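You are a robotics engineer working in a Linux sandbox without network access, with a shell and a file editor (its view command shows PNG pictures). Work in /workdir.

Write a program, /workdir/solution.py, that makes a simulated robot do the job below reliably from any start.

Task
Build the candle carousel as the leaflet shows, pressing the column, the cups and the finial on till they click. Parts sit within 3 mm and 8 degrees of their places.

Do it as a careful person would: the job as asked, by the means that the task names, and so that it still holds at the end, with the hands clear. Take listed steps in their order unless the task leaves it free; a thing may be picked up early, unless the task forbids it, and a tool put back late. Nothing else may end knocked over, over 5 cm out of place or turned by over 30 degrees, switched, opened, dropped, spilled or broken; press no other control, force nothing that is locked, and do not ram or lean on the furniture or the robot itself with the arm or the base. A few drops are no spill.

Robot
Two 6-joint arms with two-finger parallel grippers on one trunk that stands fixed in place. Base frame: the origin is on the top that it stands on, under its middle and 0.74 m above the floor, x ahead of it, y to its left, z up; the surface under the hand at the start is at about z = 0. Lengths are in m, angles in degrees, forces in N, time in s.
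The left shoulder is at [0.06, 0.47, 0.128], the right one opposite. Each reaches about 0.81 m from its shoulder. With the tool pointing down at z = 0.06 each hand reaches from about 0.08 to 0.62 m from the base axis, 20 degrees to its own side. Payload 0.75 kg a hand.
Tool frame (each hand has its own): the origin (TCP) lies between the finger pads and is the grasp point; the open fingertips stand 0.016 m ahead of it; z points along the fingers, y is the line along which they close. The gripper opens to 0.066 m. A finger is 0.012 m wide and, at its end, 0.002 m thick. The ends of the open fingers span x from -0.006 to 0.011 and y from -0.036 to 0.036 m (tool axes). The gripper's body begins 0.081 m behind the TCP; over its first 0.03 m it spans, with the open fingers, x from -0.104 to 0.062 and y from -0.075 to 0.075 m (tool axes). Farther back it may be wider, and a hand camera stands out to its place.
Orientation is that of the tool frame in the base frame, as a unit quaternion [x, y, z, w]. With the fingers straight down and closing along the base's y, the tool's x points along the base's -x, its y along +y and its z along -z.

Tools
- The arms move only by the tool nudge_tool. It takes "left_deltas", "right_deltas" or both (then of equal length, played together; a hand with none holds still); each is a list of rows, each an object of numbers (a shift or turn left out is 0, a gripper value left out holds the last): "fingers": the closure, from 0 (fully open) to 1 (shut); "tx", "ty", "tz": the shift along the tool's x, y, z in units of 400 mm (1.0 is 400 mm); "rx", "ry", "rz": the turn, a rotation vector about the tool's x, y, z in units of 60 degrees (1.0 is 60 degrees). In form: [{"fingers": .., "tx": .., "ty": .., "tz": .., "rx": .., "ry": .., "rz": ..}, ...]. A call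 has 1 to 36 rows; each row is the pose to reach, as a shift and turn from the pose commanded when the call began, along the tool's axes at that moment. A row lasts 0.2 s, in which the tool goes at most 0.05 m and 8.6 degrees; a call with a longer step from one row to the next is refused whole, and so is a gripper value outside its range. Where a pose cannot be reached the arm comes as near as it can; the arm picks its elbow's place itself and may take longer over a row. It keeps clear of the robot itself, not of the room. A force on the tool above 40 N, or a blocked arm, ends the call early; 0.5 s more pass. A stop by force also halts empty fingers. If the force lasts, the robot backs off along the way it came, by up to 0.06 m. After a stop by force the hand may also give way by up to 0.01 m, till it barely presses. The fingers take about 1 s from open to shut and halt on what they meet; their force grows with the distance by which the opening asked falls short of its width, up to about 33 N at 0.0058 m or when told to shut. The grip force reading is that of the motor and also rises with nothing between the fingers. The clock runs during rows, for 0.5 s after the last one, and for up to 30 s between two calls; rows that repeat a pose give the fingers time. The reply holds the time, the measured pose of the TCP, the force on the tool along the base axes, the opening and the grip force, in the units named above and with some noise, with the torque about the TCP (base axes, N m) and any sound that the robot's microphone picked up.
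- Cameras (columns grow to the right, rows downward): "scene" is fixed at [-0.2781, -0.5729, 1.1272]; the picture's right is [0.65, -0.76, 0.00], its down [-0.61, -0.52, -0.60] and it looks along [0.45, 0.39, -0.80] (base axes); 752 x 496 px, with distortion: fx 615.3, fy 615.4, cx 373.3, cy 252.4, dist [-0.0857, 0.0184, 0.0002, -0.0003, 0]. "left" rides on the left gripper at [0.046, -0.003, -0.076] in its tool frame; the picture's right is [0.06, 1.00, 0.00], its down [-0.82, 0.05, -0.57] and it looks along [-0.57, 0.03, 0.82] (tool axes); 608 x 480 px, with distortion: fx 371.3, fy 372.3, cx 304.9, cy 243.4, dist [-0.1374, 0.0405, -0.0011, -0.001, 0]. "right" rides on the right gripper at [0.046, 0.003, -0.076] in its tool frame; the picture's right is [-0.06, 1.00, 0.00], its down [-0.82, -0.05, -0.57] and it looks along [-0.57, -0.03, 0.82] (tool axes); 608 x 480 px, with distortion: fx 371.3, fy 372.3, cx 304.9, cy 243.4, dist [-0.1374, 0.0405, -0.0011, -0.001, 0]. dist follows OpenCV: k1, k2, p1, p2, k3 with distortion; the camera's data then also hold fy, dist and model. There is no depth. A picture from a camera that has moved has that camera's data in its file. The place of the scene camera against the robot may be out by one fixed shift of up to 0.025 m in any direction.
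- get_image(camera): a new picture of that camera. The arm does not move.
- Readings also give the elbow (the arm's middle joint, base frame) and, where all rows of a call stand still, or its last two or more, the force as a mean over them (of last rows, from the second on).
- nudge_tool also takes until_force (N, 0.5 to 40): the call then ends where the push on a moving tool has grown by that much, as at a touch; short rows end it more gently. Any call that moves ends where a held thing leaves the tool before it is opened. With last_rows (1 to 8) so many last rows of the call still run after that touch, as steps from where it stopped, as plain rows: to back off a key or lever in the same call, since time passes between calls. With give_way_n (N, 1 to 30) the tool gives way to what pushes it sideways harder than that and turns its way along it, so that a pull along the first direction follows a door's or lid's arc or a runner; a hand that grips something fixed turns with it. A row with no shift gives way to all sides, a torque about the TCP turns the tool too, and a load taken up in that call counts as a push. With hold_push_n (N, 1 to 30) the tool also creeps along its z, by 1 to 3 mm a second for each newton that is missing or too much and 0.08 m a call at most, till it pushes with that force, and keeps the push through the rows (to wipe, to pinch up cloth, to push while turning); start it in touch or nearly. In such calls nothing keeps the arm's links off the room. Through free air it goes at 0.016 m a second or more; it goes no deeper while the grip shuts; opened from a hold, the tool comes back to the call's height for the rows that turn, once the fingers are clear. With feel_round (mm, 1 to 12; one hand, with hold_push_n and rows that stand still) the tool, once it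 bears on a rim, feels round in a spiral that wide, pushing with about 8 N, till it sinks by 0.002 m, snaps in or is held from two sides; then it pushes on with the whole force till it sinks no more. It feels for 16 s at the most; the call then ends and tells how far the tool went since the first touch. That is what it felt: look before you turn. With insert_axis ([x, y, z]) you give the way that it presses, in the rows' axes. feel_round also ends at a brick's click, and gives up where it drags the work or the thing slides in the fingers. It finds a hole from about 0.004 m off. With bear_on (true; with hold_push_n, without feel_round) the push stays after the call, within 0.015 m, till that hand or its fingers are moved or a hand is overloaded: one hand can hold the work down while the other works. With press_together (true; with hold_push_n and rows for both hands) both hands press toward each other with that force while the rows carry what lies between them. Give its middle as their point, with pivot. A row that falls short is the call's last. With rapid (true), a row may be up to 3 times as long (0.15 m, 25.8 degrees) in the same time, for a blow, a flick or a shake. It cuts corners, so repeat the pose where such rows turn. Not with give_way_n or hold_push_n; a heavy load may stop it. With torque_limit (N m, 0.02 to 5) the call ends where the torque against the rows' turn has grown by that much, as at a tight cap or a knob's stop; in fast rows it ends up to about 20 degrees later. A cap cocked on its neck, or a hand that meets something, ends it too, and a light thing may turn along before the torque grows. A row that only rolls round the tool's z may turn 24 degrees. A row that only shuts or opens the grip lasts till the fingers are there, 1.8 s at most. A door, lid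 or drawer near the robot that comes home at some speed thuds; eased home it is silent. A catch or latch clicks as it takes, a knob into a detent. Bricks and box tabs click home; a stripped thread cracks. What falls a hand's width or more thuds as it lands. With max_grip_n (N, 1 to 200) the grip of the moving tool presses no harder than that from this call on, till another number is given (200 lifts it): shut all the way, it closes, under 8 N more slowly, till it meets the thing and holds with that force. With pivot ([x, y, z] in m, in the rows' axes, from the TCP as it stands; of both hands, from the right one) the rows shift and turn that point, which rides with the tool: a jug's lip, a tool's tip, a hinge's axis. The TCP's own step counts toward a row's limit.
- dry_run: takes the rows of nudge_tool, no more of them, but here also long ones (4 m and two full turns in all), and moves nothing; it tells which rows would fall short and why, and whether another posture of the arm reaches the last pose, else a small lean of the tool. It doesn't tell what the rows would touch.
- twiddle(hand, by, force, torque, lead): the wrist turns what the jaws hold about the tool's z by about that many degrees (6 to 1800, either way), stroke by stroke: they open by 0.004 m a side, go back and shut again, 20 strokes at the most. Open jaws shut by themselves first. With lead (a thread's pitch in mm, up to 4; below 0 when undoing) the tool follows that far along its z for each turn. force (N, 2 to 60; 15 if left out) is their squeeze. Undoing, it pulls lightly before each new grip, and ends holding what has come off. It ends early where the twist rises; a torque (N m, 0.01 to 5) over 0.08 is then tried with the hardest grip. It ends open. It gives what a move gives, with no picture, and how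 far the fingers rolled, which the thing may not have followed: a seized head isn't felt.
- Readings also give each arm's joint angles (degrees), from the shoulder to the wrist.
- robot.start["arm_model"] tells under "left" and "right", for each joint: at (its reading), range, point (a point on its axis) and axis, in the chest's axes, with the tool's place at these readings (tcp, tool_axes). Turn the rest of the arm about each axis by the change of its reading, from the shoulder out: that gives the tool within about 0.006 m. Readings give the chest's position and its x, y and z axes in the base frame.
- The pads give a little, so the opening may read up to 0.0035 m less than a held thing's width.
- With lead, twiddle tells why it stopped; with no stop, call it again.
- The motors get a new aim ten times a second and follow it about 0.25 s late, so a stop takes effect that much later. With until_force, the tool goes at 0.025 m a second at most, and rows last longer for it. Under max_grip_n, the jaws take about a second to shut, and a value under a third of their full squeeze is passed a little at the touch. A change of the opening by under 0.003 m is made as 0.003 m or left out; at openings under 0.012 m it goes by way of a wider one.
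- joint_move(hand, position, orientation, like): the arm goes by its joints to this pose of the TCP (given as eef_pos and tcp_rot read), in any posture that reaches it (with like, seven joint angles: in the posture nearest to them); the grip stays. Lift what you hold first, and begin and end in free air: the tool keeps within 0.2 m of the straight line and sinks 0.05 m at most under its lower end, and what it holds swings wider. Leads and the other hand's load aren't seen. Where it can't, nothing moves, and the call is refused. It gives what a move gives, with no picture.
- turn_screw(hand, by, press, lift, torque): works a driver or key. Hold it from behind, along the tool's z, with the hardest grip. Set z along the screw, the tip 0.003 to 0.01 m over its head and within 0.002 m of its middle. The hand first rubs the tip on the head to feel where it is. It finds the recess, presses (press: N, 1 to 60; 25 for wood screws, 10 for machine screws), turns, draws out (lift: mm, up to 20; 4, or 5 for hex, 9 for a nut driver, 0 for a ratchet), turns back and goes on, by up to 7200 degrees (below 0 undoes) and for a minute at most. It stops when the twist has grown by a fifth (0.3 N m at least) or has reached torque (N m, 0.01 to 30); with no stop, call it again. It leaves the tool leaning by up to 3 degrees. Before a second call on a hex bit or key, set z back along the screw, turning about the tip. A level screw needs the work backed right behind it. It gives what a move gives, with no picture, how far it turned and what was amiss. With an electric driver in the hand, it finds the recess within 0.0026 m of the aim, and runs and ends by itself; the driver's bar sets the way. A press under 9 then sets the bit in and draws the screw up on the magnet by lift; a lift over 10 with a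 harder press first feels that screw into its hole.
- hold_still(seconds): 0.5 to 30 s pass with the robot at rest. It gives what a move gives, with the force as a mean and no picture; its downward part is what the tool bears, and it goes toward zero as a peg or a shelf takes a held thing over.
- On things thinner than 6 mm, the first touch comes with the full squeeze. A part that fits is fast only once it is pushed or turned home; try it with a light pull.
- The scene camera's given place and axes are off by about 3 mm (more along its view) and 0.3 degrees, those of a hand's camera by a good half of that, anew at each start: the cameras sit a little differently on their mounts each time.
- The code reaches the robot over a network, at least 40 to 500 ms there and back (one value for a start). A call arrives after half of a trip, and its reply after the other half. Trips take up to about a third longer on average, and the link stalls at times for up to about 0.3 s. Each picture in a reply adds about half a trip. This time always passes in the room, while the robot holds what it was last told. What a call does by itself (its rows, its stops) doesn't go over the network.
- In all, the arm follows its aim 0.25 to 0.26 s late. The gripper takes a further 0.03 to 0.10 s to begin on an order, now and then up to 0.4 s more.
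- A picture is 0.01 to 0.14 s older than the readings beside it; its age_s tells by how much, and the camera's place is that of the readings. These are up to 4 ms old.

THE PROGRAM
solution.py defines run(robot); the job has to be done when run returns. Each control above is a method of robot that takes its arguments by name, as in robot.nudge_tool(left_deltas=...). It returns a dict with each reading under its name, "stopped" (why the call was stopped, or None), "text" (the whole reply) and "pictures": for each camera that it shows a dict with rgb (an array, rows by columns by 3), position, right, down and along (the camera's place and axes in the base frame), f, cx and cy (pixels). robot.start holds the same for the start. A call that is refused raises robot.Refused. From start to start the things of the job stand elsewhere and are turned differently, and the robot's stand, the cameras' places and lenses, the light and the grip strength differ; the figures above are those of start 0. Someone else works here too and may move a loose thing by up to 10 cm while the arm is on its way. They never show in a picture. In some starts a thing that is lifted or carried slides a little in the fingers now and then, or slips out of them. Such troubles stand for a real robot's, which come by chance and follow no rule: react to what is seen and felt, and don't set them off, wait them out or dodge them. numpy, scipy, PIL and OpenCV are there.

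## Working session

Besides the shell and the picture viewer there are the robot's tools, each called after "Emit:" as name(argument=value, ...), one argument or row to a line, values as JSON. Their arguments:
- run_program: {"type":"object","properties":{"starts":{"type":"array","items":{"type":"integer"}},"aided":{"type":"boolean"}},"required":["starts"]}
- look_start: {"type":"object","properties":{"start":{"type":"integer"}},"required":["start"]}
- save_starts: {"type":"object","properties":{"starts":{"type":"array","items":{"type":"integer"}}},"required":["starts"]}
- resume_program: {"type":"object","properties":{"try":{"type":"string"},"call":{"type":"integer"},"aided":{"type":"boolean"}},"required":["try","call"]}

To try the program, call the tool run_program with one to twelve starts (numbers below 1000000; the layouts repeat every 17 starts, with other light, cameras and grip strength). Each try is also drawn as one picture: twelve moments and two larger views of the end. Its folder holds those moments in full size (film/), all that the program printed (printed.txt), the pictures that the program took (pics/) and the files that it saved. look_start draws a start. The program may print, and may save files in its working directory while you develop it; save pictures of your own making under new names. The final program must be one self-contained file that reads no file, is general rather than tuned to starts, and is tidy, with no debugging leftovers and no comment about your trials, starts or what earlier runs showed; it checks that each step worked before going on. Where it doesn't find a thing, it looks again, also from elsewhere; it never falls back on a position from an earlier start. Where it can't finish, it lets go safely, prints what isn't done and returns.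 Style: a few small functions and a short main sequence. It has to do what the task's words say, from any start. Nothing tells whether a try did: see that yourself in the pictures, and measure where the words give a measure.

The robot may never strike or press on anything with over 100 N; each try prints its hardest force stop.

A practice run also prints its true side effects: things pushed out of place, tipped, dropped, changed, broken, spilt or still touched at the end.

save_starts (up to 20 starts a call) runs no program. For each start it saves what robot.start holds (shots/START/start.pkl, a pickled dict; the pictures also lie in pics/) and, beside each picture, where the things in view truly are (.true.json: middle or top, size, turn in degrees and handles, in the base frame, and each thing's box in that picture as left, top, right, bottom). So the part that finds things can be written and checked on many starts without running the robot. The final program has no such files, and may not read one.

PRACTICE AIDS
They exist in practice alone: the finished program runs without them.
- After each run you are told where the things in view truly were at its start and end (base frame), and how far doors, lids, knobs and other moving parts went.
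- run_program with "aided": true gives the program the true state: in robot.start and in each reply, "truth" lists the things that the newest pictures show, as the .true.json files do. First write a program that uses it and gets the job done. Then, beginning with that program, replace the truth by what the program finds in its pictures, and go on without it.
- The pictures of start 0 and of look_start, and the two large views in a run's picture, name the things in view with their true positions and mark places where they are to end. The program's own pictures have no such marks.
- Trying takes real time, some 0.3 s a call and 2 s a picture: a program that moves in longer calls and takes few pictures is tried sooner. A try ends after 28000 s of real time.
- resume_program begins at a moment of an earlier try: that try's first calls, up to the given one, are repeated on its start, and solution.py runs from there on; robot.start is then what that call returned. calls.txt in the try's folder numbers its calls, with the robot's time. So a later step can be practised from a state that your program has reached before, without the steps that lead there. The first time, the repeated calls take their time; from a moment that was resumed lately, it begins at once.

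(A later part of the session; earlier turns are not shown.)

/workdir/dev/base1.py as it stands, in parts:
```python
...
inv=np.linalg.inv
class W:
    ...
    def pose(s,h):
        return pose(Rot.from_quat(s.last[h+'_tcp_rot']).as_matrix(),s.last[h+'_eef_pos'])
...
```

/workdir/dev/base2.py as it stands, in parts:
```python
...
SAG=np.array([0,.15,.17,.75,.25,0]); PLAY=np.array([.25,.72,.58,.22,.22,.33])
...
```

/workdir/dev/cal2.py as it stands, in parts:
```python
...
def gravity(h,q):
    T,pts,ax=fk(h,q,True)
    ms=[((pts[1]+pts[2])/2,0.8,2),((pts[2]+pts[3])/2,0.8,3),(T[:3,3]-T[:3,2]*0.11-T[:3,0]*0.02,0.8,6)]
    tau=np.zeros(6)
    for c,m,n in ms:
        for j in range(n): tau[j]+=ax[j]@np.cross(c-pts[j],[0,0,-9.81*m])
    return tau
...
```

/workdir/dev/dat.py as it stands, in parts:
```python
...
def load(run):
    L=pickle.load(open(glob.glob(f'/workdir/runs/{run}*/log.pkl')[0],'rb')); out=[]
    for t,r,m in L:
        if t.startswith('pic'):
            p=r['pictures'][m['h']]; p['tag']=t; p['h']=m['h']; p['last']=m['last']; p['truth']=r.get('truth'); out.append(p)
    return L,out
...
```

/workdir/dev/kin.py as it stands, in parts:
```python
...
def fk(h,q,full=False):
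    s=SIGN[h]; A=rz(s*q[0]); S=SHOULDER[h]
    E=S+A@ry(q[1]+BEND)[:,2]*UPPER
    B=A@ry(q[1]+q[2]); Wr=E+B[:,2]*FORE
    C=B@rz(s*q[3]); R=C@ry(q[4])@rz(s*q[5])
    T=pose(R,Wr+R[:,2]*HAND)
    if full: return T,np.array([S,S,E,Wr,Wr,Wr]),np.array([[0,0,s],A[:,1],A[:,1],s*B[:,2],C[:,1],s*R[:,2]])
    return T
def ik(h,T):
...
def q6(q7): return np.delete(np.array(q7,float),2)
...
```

Emit:
run_program(
  starts=[1],
  aided=true,
)

```text
start 1: the program ran to its end; ended at 110 s after 82 calls; force stops 0; side effects: none; picture: runs/006_start1/film.png
truly, at the start (base frame, m): star base middle [0.337, 0.008, 0.03], turned -90.0 degrees; carousel candle middle [0.303, 0.371, 0.059], turned -90.0 degrees; carousel candle middle [0.303, 0.327, 0.059], turned -90.0 degrees; carousel candle middle [0.303, 0.283, 0.059], turned -90.0 degrees; carousel candle middle [0.303, 0.239, 0.059], turned -90.0 degrees; carousel candle middle [0.303, 0.195, 0.059], turned -90.0 degrees; fan hub middle [0.468, -0.127, 0.033], turned -90.0 degrees; fan vane middle [0.443, 0.37, 0.041], turned 0.0 degrees; fan vane middle [0.443, 0.308, 0.041], turned 0.0 degrees; fan vane middle [0.443, 0.246, 0.041], turned 0.0 degrees; fan vane middle [0.443, -0.23, 0.041], turned 0.0 degrees; fan vane middle [0.443, -0.292, 0.041], turned 0.0 degrees; fan vane middle [0.443, -0.354, 0.041], turned 0.0 degrees; centre column middle [0.43, 0.163, 0.027], turned -169.0 degrees; candle cup middle [0.176, -0.21, 0.015], turned 82.0 degrees; candle cup middle [0.34, -0.145, 0.027], turned -49.0 degrees
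truly, at the end (base frame, m): star base middle [0.337, 0.008, 0.03], turned -90.0 degrees; carousel candle middle [0.303, 0.371, 0.059], turned -90.0 degrees; carousel candle middle [0.303, 0.327, 0.059], turned -90.0 degrees; carousel candle middle [0.303, 0.283, 0.059], turned -90.0 degrees; carousel candle middle [0.303, 0.239, 0.059], turned -90.0 degrees; carousel candle middle [0.303, 0.195, 0.059], turned -90.0 degrees; fan hub middle [0.468, -0.127, 0.033], turned -90.0 degrees; fan vane middle [0.443, 0.37, 0.041], turned 0.0 degrees; fan vane middle [0.443, 0.308, 0.041], turned 0.0 degrees; fan vane middle [0.443, 0.246, 0.041], turned 0.0 degrees; fan vane middle [0.443, -0.23, 0.041], turned 0.0 degrees; fan vane middle [0.443, -0.292, 0.041], turned 0.0 degrees; fan vane middle [0.443, -0.354, 0.041], turned 0.0 degrees; centre column middle [0.43, 0.163, 0.027], turned -169.0 degrees; candle cup middle [0.176, -0.21, 0.015], turned 82.0 degrees; candle cup middle [0.34, -0.145, 0.027], turned -49.0 degrees
```

```bash
cd /workdir/dev; python3 - <<'E'
from cal2 import *
L,P=load('006'); SAG=np.array([0,.15,.17,.75,.25,0])
prev=None;pt=None
for t,r,m in L:
    if t in('ramp','rest','dither'):
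        e=m['r']-m['q']-SAG*gravity('left',m['q'])
        if t!=pt: print('\n',t)
        print(' '.join('%d'%round(v*100) for v in e),end=' | '); pt=t
print([t['centre'] for t in L[-1][1]['truth'] if t['name'] in('star base','centre column')])
E
```

```text
 ramp
-29 51 -35 -16 -12 1 | -41 35 -11 -9 -23 -10 | -47 24 -24 -5 -35 -18 | -47 9 -36 1 -12 -24 | -42 0 -37 -13 -19 -18 | -40 -16 -29 -10 -29 -4 | -32 -36 -26 5 -7 -14 | -42 -44 -40 -8 -20 -12 | -23 -58 -16 -22 -27 23 | -15 -71 -12 -18 -39 4 | -22 -53 -29 -23 7 7 | -26 -68 -25 -36 -16 5 | -32 -55 -27 -8 16 4 | -41 -68 -7 -21 -26 0 | -20 -77 -17 -33 -25 -13 | -35 -72 -33 0 -13 -15 | -36 -78 -30 -20 -19 -2 | -38 -55 -44 -23 20 7 | -29 -62 -38 -19 2 15 | -28 -52 -36 -24 19 -7 | -16 -38 -25 4 28 14 | 0 -20 -19 -10 36 34 | 7 -13 -4 12 -20 8 | 19 4 5 4 33 20 | 29 17 13 -2 32 24 | 32 22 27 5 0 19 | 30 33 31 11 27 16 | 28 52 3 22 38 -2 | 20 59 20 -12 -6 -8 | 33 75 -7 2 57 9 | 40 76 8 9 28 20 | 34 67 27 2 3 5 | 27 70 34 13 -5 -2 | 35 80 42 16 4 8 | 34 77 45 27 7 6 | 28 86 45 31 7 2 | 27 55 45 21 -26 -9 | 39 67 23 6 -2 14 | 41 71 36 17 0 15 | 38 69 36 38 10 9 | 43 80 33 3 24 -2 | 28 86 30 14 22 17 | -12 37 -3 -27 -32 -22 | -30 -2 -46 -30 12 -41 | -25 -40 -53 -8 -10 -20 | -40 -47 -60 -8 -2 -38 | -15 -49 -56 -46 0 1 | -32 -66 -37 -27 -10 -20 | -46 -85 -30 -2 -32 -30 | -34 -68 -44 -36 -8 -4 | 11 -36 14 9 -5 7 | 26 8 31 4 13 6 | 5 55 10 41 34 -17 | 34 71 33 12 13 13 | 17 76 21 32 20 -16 | 36 70 60 6 4 13 | 9 78 45 46 6 -19 | 47 86 27 11 10 12 | 
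 rest
48 74 22 0 3 25 | 41 73 12 9 4 15 | 38 64 10 9 -2 12 | 35 68 -8 10 13 7 | 36 62 -7 1 9 9 | 29 55 0 9 0 1 | 30 50 2 0 -4 4 | 30 47 3 1 -1 4 | 28 46 -2 1 3 1 | 25 48 -11 2 10 -4 | 
 dither
7 44 -17 10 -24 -14 | 15 11 -23 9 -17 -16 | 1 14 -2 -8 3 -19 | -14 46 -2 6 -21 -28 | 35 -22 3 -3 3 8 | -37 -11 41 5 -36 -32 | -14 -20 29 -10 11 -25 | -8 -41 24 -2 -29 -26 | -6 -17 26 -9 -19 -3 | -17 -4 3 -3 -17 -5 | -3 3 -20 -11 11 3 | 11 2 -30 16 2 -12 | [[0.337, 0.008, 0.03], [0.43, 0.163, 0.027]]
```

```bash
cd /workdir/dev; python3 - <<'E'
from cal2 import *
np.set_printoptions(precision=2,suppress=True,linewidth=200)
for run in ['003_start1','003_start2','004_start0']:
    L,P=load(run); D=[]
    for t,r,m in L:
        if t in('move','jmove'):
            h=m['h'];q0=q6(r[h+'_joint angles']); T=pose(Rot.from_quat(r[h+'_tcp_rot']).as_matrix(),r[h+'_eef_pos'])
            a=ik(h,T); b=ik(h,m['cmd'])
            if not a or not b or 'out of reach' in r['text']: continue
            q=min(a,key=lambda s:np.abs(s-q0).sum()); qc=min(b,key=lambda s:np.abs(s-q0).sum())
            _,pts,ax=fk(h,q,True); Jv=np.cross(ax,T[:3,3]-pts)
            if q[2]>25 and abs(q[4])>20: D.append((q-qc,gravity(h,q),Jv,ax,r[h+'_wrist_force'],r[h+'_moment']))
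    e,tau,Jv,Jw,F,M=map(np.array,zip(*D))
    for name,fn in [('pinv3',lambda a,b:np.linalg.pinv(a)),('first3',lambda a,b:np.c_[np.linalg.inv(a[:3]),np.zeros((3,3))])]+[(f'damp{l}',lambda a,b,l=l:(np.linalg.inv(np.c_[a,b].T@np.c_[a,b]+l*l*np.eye(6))@np.c_[a,b].T)[:3]) for l in (0,0.05,0.1,0.2)]:
        G=np.array([fn(a,b) for a,b in zip(Jv,Jw)])
        A=np.concatenate([G*e[:,None],(G*tau[:,None])[:,:,1:5]],2).reshape(-1,10)
        c=np.linalg.lstsq(A,F.ravel(),rcond=None)[0]; print(run,name,c,np.std(F).round(2),np.std(F.ravel()-A@c).round(2))
E
```

```text
003_start1 pinv3 [ 0.57  0.77  4.01  1.98  2.69  0.   -0.12 -0.55 -1.37 -2.91] 3.19 1.51
003_start1 first3 [ 0.19  0.61  1.18  0.    0.    0.   -0.06 -0.15  0.    0.  ] 3.19 1.78
003_start1 damp0 [ 0.46  0.88  0.57  0.13 -0.95 -0.39 -0.1  -0.07  0.6   0.5 ] 3.19 1.3
003_start1 damp0.05 [ 0.42  1.17  0.77 -0.05 -0.7  -0.21 -0.14 -0.08  1.34  0.78] 3.19 1.18
003_start1 damp0.1 [ 0.48  1.38  1.31 -0.26 -0.15 -0.12 -0.17 -0.13  1.9   1.05] 3.19 1.36
003_start1 damp0.2 [ 0.71  1.72  3.21 -0.66  0.59 -0.07 -0.21 -0.41  3.09  0.99] 3.19 1.67
003_start2 pinv3 [ 0.91  0.86  4.65  3.21  3.03  0.   -0.12 -0.69 -0.25 -1.64] 3.71 1.55
003_start2 first3 [ 0.08  0.38  1.3  -0.    0.    0.   -0.02 -0.2   0.    0.  ] 3.71 1.91
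003_start2 damp0 [ 0.18  0.59  0.79  1.95 -1.86 -0.06 -0.05 -0.1  -3.84  0.7 ] 3.71 1.3
003_start2 damp0.05 [ 0.21  1.04  0.88  1.74 -1.3   0.04 -0.12 -0.1  -3.33  1.08] 3.71 1.22
003_start2 damp0.1 [ 0.3   1.34  1.48  0.86 -0.25  0.13 -0.16 -0.17 -1.62  0.93] 3.71 1.51
003_start2 damp0.2 [ 0.41  1.55  4.15  1.12  0.68  0.26 -0.2  -0.53 -2.53  0.16] 3.71 1.87
004_start0 pinv3 [ 0.57  0.94  2.24  1.16  0.95  0.   -0.14 -0.36  0.03  0.55] 2.5 1.6
004_start0 first3 [ 0.22  0.72  0.72 -0.    0.    0.   -0.09 -0.1   0.    0.  ] 2.5 1.58
004_start0 damp0 [ 0.19  0.77  0.37  0.59 -0.53  0.05 -0.1  -0.05 -0.04  0.25] 2.5 1.42
004_start0 damp0.05 [ 0.26  0.97  0.57  0.09 -0.22  0.07 -0.14 -0.08  0.33  0.01] 2.5 1.24
004_start0 damp0.1 [ 0.36  1.26  0.94 -0.17 -0.01  0.08 -0.18 -0.13  1.01 -0.02] 2.5 1.31
004_start0 damp0.2 [ 0.59  1.7   2.04 -0.37  0.25  0.1  -0.24 -0.28  2.36  0.09] 2.5 1.56
```

```bash
cd /workdir; ls; ls dev; ls runs; cat dev/kin.py; cat dev/base1.py; cat dev/base2.py
```

```text
dev
lsall.py
pics
runs
shots
solution.py
start0
base0.py
base1.py
base2.py
cal1.py
cal2.py
cal3.py
cal4.py
cal5.py
dat.py
e1.py
e2.py
e3.py
e4.py
e5.py
f1.py
g1.py
g2.py
g3.py
kin.py
sheet.py
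sil.py
views.pkl
002_start0
003_start1
003_start2
004_start0
005_start1
006_start1
import numpy as np
from scipy.spatial.transform import Rotation as Rot
SIGN={'left':-1,'right':1}
SHOULDER={'left':np.array([0.06,0.47,0.128]),'right':np.array([0.06,-0.47,0.128])}
UPPER,BEND,FORE,HAND=0.30585,11.227,0.3,0.1997
LIMITS=np.array([[-175,175],[-104,70],[2,178],[-175,175],[-105,126],[-175,175]])
def rot(axis,a): 
    c,s=np.cos(np.radians(a)),np.sin(np.radians(a))
    return np.array({'x':[[1,0,0],[0,c,-s],[0,s,c]],'y':[[c,0,s],[0,1,0],[-s,0,c]],'z':[[c,-s,0],[s,c,0],[0,0,1]]}[axis])
def rz(a): return rot('z',a)
def ry(a): return rot('y',a)
def rx(a): return rot('x',a)
def pose(R=np.eye(3),p=(0,0,0)):
    T=np.eye(4); T[:3,:3]=R; T[:3,3]=p; return T
def fk(h,q,full=False):
    s=SIGN[h]; A=rz(s*q[0]); S=SHOULDER[h]
    E=S+A@ry(q[1]+BEND)[:,2]*UPPER
    B=A@ry(q[1]+q[2]); Wr=E+B[:,2]*FORE
    C=B@rz(s*q[3]); R=C@ry(q[4])@rz(s*q[5])
    T=pose(R,Wr+R[:,2]*HAND)
    if full: return T,np.array([S,S,E,Wr,Wr,Wr]),np.array([[0,0,s],A[:,1],A[:,1],s*B[:,2],C[:,1],s*R[:,2]])
    return T
def ik(h,T):
    s=SIGN[h]; R=T[:3,:3]; w=T[:3,3]-R[:,2]*HAND-SHOULDER[h]; d=np.linalg.norm(w)
    c=(d*d-UPPER**2-FORE**2)/(2*UPPER*FORE)
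    if abs(c)>1: return []
    e=np.arccos(c); az=np.degrees(np.arctan2(w[1],w[0]))
    up=np.degrees(np.arctan2(np.hypot(w[0],w[1]),w[2])-np.arctan2(FORE*np.sin(e),UPPER+FORE*c))
    q2=up-BEND; q3=np.degrees(e)+BEND
    M=(rz(az)@ry(q2+q3)).T@R; out=[]
    for f in (1,-1):
        b=f*np.degrees(np.arccos(np.clip(M[2,2],-1,1)))
        a=np.degrees(np.arctan2(f*M[1,2],f*M[0,2])); g=np.degrees(np.arctan2(f*M[2,1],-f*M[2,0]))
        q=np.array([s*az,q2,q3,s*a,b,s*g])
        if np.all(q>=LIMITS[:,0]) and np.all(q<=LIMITS[:,1]): out.append(q)
    return out
def tool(p,az,lean):
    """tool pointing down, leaned by lean toward azimuth az (camera behind when lean=0)"""
    return pose(rz(az)@ry(180-lean),p)
def q6(q7): return np.delete(np.array(q7,float),2)
def q7(q): return [float(v) for v in np.insert(q,2,0)]
import pickle, cv2, time
def vec(R): return Rot.from_matrix(R).as_rotvec(degrees=True)
inv=np.linalg.inv
class W:
    def __init__(s,robot):
        s.r=robot; s.last=robot.start; s.log=[('start',robot.start,None)]
        s.cmd={h:s.pose(h) for h in SIGN}
    def pose(s,h):
        return pose(Rot.from_quat(s.last[h+'_tcp_rot']).as_matrix(),s.last[h+'_eef_pos'])
    def q(s,h): return q6(s.last[h+'_joint angles'])
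    def report(s,h,tag):
        s.log.append((tag,s.last,dict(h=h,cmd=s.cmd[h].copy())))
        T=s.pose(h); C=s.cmd[h]
        extra=[l for l in s.last['text'].split('\n') if not l.startswith(('time','left_','right_','chest','left joints','right joints'))]
        say(tag,h[0],s.last['time'],'err',np.round((T-C)[:3,3]*1000,1),np.round(vec(T[:3,:3]@C[:3,:3].T),1),'F',s.last[h+'_wrist_force'],'o',s.last[h+'_opening'],s.last['stopped'] or '',extra or '')
    def rows(s,h,T,f=None,step=0.03,turn=7):
        D=inv(s.cmd[h])@T; d=D[:3,3]; w=vec(D[:3,:3])
        n=int(max(1,np.ceil(np.linalg.norm(d)/step),np.ceil(np.linalg.norm(w)/turn)))
        rows=[]
        for i in range(1,n+1):
            r=dict(zip(['tx','ty','tz','rx','ry','rz'],map(float,np.r_[d/0.4,w/60]*i/n)))
            if f is not None: r['fingers']=f
            rows.append(r)
        return rows
    def move(s,h,T,f=None,step=0.03,tag='move',**kw):
        s.last=s.r.nudge_tool(**{h+'_deltas':s.rows(h,T,f,step)},**kw)
        s.cmd[h]=T.copy(); s.report(h,tag)
    def jmove(s,h,T,q=None):
        kw={} if q is None else dict(like=q7(q))
        try:
            s.last=s.r.joint_move(hand=h,position=[float(v) for v in T[:3,3]],orientation=[float(v) for v in Rot.from_matrix(T[:3,:3]).as_quat()],**kw)
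        except s.r.Refused as e:
            say('refused',e); return False
        s.cmd[h]=T.copy(); s.report(h,'jmove'); return True
    def pic(s,c,tag=''):
        r=s.r.get_image(camera=c); s.log.append(('pic'+tag,r,dict(h=c,last={k:v for k,v in s.last.items() if k not in('pictures','truth','arm_model')}))); return r['pictures'][c]
    def save(s):
        pickle.dump(s.log,open('log.pkl','wb'))
def say(*a):
    open('say.txt','a').write(' '.join(map(str,a))+'\n')
def view(target,az,lean,d,off=0.035):
    T=tool([0,0,0],az,lean)
    T[:3,3]=np.array(target)-T[:3,:3]@np.array([-0.57,0,0.82])*d+T[:3,:3]@np.array([-0.82,0,-0.57])*off
    return T
def safe(T,zmin=0.11):
    pts=np.array([[x,y,z,1] for x,y,z in [(0,.036,.016),(0,-.036,.016),(.065,.04,-.08),(.065,-.04,-.08),(-.11,.04,-.08),(-.11,-.04,-.08),(-.11,0,-.14),(0,.075,-.08),(0,-.075,-.08),(0,0,-.25)]])@T.T
    return pts[:,2].min()>zmin and np.all(pts[:,0]<0.52+0.3*pts[:,2]) and pts[:,0].min()>0.1
def weight(h,q):
    T,pts,ax=fk(h,q,True)
    ms=[((pts[1]+pts[2])/2,0.8,2),((pts[2]+pts[3])/2,0.8,3),(T[:3,3]-T[:3,2]*0.11-T[:3,0]*0.02,0.8,6)]
    return sum(np.einsum('ij,ij->i',ax,np.cross(c-pts,[0,0,-9.81*m]))*(np.arange(6)<n) for c,m,n in ms)
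SAG=np.array([0,.15,.17,.75,.25,0]); PLAY=np.array([.25,.72,.58,.22,.22,.33])
def near(h,T,q): return min(ik(h,T),key=lambda s:np.abs(s-q).sum())
class S(W):
    def __init__(s,robot):
        super().__init__(robot); s.bias={h:np.array([-PLAY,PLAY]) for h in SIGN}; s.way={h:np.zeros(6,int) for h in SIGN}
    def qq(s,h): return near(h,s.pose(h),s.q(h))
    def step(s,h,T,hold=1,dead=0.03,tag='step',step=0.01):
        q=s.qq(h); g=near(h,T,q); e=g-q; sag=SAG*weight(h,g)
        way=(e>0).astype(int); j=np.arange(6); mv=np.abs(e)>dead*np.array([1,1,1.5,4,4,6])
        b=s.bias[h]; c=g-sag+np.where(mv,b[way,j],b.mean(0)*.3+.7*b[s.way[h],j])
        rows=s.rows(h,fk(h,c),step=step); rows+=[rows[-1]]*hold
        s.last=s.r.nudge_tool(**{h+'_deltas':rows}); s.cmd[h]=fk(h,c)
        q2=s.qq(h); b[way[mv],j[mv]]=(c-q2+sag)[mv]; s.way[h][mv]=way[mv]
        s.log.append((tag,s.last,dict(h=h,cmd=s.cmd[h].copy())))
        say(tag,'e',e.round(2),'->',(g-q2).round(2),'mm',((s.pose(h)-T)[:3,3]*1000).round(1),'|',(np.linalg.norm((s.pose(h)-T)[:3,3])*1000).round(1))
    def rest(s,h,t):
        p=s.pose(h); s.last=s.r.hold_still(seconds=t); s.log.append(('rest',s.last,dict(h=h,cmd=s.cmd[h].copy()))); say('rest',t,((s.pose(h)-p)[:3,3]*1000).round(1),s.last[h+'_wrist_force'])
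```

```bash
cd /workdir; cat dev/dat.py; cat dev/sil.py; cat dev/cal5.py; cat dev/sheet.py
```

```text
import pickle,cv2,numpy as np,glob
from kin import *
from sheet import sheet
inv=np.linalg.inv
def vec(R): return Rot.from_matrix(R).as_rotvec(degrees=True)
def campose(p):
    R=np.array([p['right'],p['down'],p['along']]).T
    u,_,vt=np.linalg.svd(R); return pose(u@vt,p['position'])
def K(p): return np.array([[p['f'],0,p['cx']],[0,p['fy'],p['cy']],[0,0,1]])
def proj(p,C,X):
    X=(np.asarray(X,float)-C[:3,3])@C[:3,:3]; x=X[...,0]/X[...,2]; y=X[...,1]/X[...,2]
    k1,k2,p1,p2,k3=p['dist']; r2=x*x+y*y; g=1+k1*r2+k2*r2*r2
    return np.stack([p['f']*(x*g+2*p1*x*y+p2*(r2+2*x*x))+p['cx'],p['fy']*(y*g+p1*(r2+2*y*y)+2*p2*x*y)+p['cy']],-1)
def rays(p,C,uv):
    n=cv2.undistortPointsIter(np.asarray(uv,float).reshape(-1,1,2),K(p),np.array(p['dist'],float),None,None,(3,30,1e-9)).reshape(-1,2)
    d=np.c_[n,np.ones(len(n))]@C[:3,:3].T; return d/np.linalg.norm(d,axis=1)[:,None]
def onplane(p,C,uv,z):
    d=rays(p,C,uv); return C[:3,3]+d*((z-C[2,3])/d[:,2])[:,None]
def load(run):
    L=pickle.load(open(glob.glob(f'/workdir/runs/{run}*/log.pkl')[0],'rb')); out=[]
    for t,r,m in L:
        if t.startswith('pic'):
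            p=r['pictures'][m['h']]; p['tag']=t; p['h']=m['h']; p['last']=m['last']; p['truth']=r.get('truth'); out.append(p)
    return L,out
def crop(p,X,half,out=300,img=None):
    C=p['C']; uv=proj(p,C,np.array(X)); d=np.linalg.norm(np.array(X)-C[:3,3]); r=half/d*p['f']; s=out/2/r
    A=np.array([[s,0,out/2-s*uv[0]],[0,s,out/2-s*uv[1]]])
    return cv2.warpAffine(p['rgb'] if img is None else img,A,(out,out),flags=cv2.INTER_CUBIC),A
from dat import *
np.set_printoptions(precision=2,suppress=True,linewidth=200)
def apply(T,X): return X@T[:3,:3].T+T[:3,3]
def lathe(prof,n=32):
    a=np.linspace(0,2*np.pi,n,endpoint=False); rings=[np.c_[r*np.cos(a),r*np.sin(a),np.full(n,z)]/1000 for z,r in prof]
    return [np.r_[a,b] for a,b in zip(rings,rings[1:])]
def outline(p,pieces,gap=4):
    C=p['C']; hulls=[]; S=[]; off=0
    for k,V in enumerate(pieces):
        X=(V-C[:3,3])@C[:3,:3]; u=X[:,:2]/np.maximum(X[:,2:],0.01)*p['f']
        i=cv2.convexHull(u.astype(np.float32),returnPoints=False).ravel(); j=np.roll(i,-1)
        e=u[j]-u[i]; l=np.linalg.norm(e,axis=1)+1e-9; n=np.c_[e[:,1],-e[:,0]]/l[:,None]
        hulls.append((n,(n*u[i]).sum(1))); cum=np.r_[0,np.cumsum(l)]
        s=np.arange(gap/2,cum[-1],gap); m=np.searchsorted(cum,s)-1; t=(s-cum[m])/l[m]
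        S.append((i[m]+off,j[m]+off,t,u[i[m]]+e[m]*t[:,None]+n[m]*0.7)); off+=len(V)
    i,j,t,u=[np.concatenate(a) for a in zip(*S)]
    ok=np.ones(len(t),bool)
    for n,d in hulls: ok&=(u@n.T-d).max(1)>0
    return i[ok],j[ok],t[ok,None]
def edges(p,img,A,B,t,reach):
    X=A+(B-A)*t; uv=proj(p,p['C'],X); e=proj(p,p['C'],X+(B-A)*0.01)-uv; n=np.c_[e[:,1],-e[:,0]]/np.linalg.norm(e,axis=1)[:,None]
    s=np.arange(-reach-2,reach+2.1,0.5); g=(uv[:,None]+n[:,None]*s[:,None]).astype(np.float32)
    c=cv2.remap(img,g[...,0],g[...,1],cv2.INTER_LINEAR,borderValue=(np.nan,)*4)
    d=np.linalg.norm(c[:,4:]-c[:,:-4],axis=2) if c.ndim==3 else np.maximum(c[:,:-4]-c[:,4:],0); s=s[2:-2]
    ok=np.isfinite(d).all(1); d=np.nan_to_num(d)
    k=np.clip((d*np.exp(-0.3*(s/reach)**2)).argmax(1),2,len(s)-3); r=np.arange(len(k))
    a,b,c=d[r,k-2],d[r,k],d[r,k+2]; sub=np.clip(0.5*(a-c)/np.minimum(a-2*b+c,-1e-6),-1,1)
    return uv+n*(s[k]+sub)[:,None],n,b*ok
def lab(p): return cv2.cvtColor(cv2.GaussianBlur(p['rgb'],(0,0),0.7).astype(np.float32)/255,cv2.COLOR_RGB2LAB)*np.float32([0.4,1,1])
def fingermask(p):
    g=cv2.GaussianBlur(p['rgb'],(0,0),1.5).max(2)
    m=np.zeros(g.shape,np.uint8)
    cv2.fillPoly(m,[np.array([(200,140),(205,200),(105,480),(0,480),(0,200)]),np.array([(410,140),(405,200),(495,480),(608,480),(608,200)])],1)
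    return m>0
def fitshape(views,make,x0,sig,reaches=(10,6,4,3,2,2),feat=lab,thr=4):
    x=np.array(x0,float); sig=np.array(sig,float); imgs=[feat(p) for p in views]; fm=fingermask(views[0])
    for reach in reaches:
        obs=[]
        for k,(p,img) in enumerate(zip(views,imgs)):
            P=make(x,k); V=np.concatenate(P); i,j,t=outline(p,P); uv,n,st=edges(p,img,V[i],V[j],t,reach)
            ok=(st>thr)&~fm[np.clip(uv[:,1],0,479).astype(int),np.clip(uv[:,0],0,607).astype(int)]
            obs.append((i[ok],j[ok],t[ok],uv[ok],n[ok]))
        def res(x):
            out=[]
            for k,(p,(i,j,t,uv,n)) in enumerate(zip(views,obs)):
                V=np.concatenate(make(x,k)); out.append(((proj(p,p['C'],V[i]+(V[j]-V[i])*t)-uv)*n).sum(1))
            return np.concatenate(out)
        r=res(x); J=np.stack([(res(x+np.eye(len(x))[k]*0.01)-r)/0.01 for k in range(len(x))],1); dx=np.zeros(len(x))
        for it in range(8):
            w=1/(1+((r+J@dx)/(reach*0.25))**2)**2 if it else np.ones(len(r))
            H=J.T@(J*w[:,None])+np.diag(1/sig**2); dx=-np.linalg.solve(H,J.T@(w*r)+(x-x0)/sig**2)
        x=x+dx
    r=res(x); print('n',len(r),'med',np.median(np.abs(r)).round(2),'in1',np.mean(np.abs(r)<1).round(2))
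    fitshape.q=np.sum(np.abs(r)<1)
    return x
def overlay(p,P,X,half,out=330):
    im,A=crop(p,X,half,out); V=np.concatenate(P); i,j,t=outline(p,P,3)
    for u in proj(p,p['C'],V[i]+(V[j]-V[i])*t)@A[:,:2].T+A[:,2]: cv2.circle(im,(int(u[0]*8),int(u[1]*8)),6,(0,80,255),-1,cv2.LINE_AA,3)
    return im
def place(P,T): return [apply(T,V) for V in P]
from cal4 import *
ps=joint(['off','bpos','tpos','comp','brot','trot'])
out={}
for (run,cy,h,M,_),par in zip(sets,ps):
    M,al=data2(run,cy,h)
    Rc,P=camera(h,M,np.array([o['q'] for o in al]),np.array([o['tau'] for o in al]),par)
    for o,r,p in zip(al,Rc,P):
        o['p']['C']=pose(r,p); o['p']['mount']=pose(Rot.from_rotvec(par['trot'],degrees=True).as_matrix()@M[:3,:3],M[:3,3]+par['tpos']/1000); o['p']['run']=run; o['p']['cy_']=cy
        out.setdefault(o['tag'][3:] or 'star',[]).append(o['p'])
pickle.dump(out,open('/workdir/dev/views.pkl','wb'))
print({k:len(v) for k,v in out.items()})
import sys,cv2,numpy as np
def sheet(ims,cols=3,out='/tmp/s.png',scale=1.0,labels=None):
    ims=[cv2.resize(i,None,fx=scale,fy=scale,interpolation=cv2.INTER_AREA if scale<1 else cv2.INTER_CUBIC) if scale!=1 else i.copy() for i in ims]
    h=max(i.shape[0] for i in ims); w=max(i.shape[1] for i in ims)
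    rows=(len(ims)+cols-1)//cols
    S=np.zeros((rows*h,cols*w,3),np.uint8)
    for k,i in enumerate(ims):
        i=np.ascontiguousarray(i)
        if labels: cv2.putText(i,str(labels[k]),(3,14),0,0.45,(0,255,255),1)
        S[k//cols*h:k//cols*h+i.shape[0],k%cols*w:k%cols*w+i.shape[1]]=i
    cv2.imwrite(out,S[...,::-1])
```

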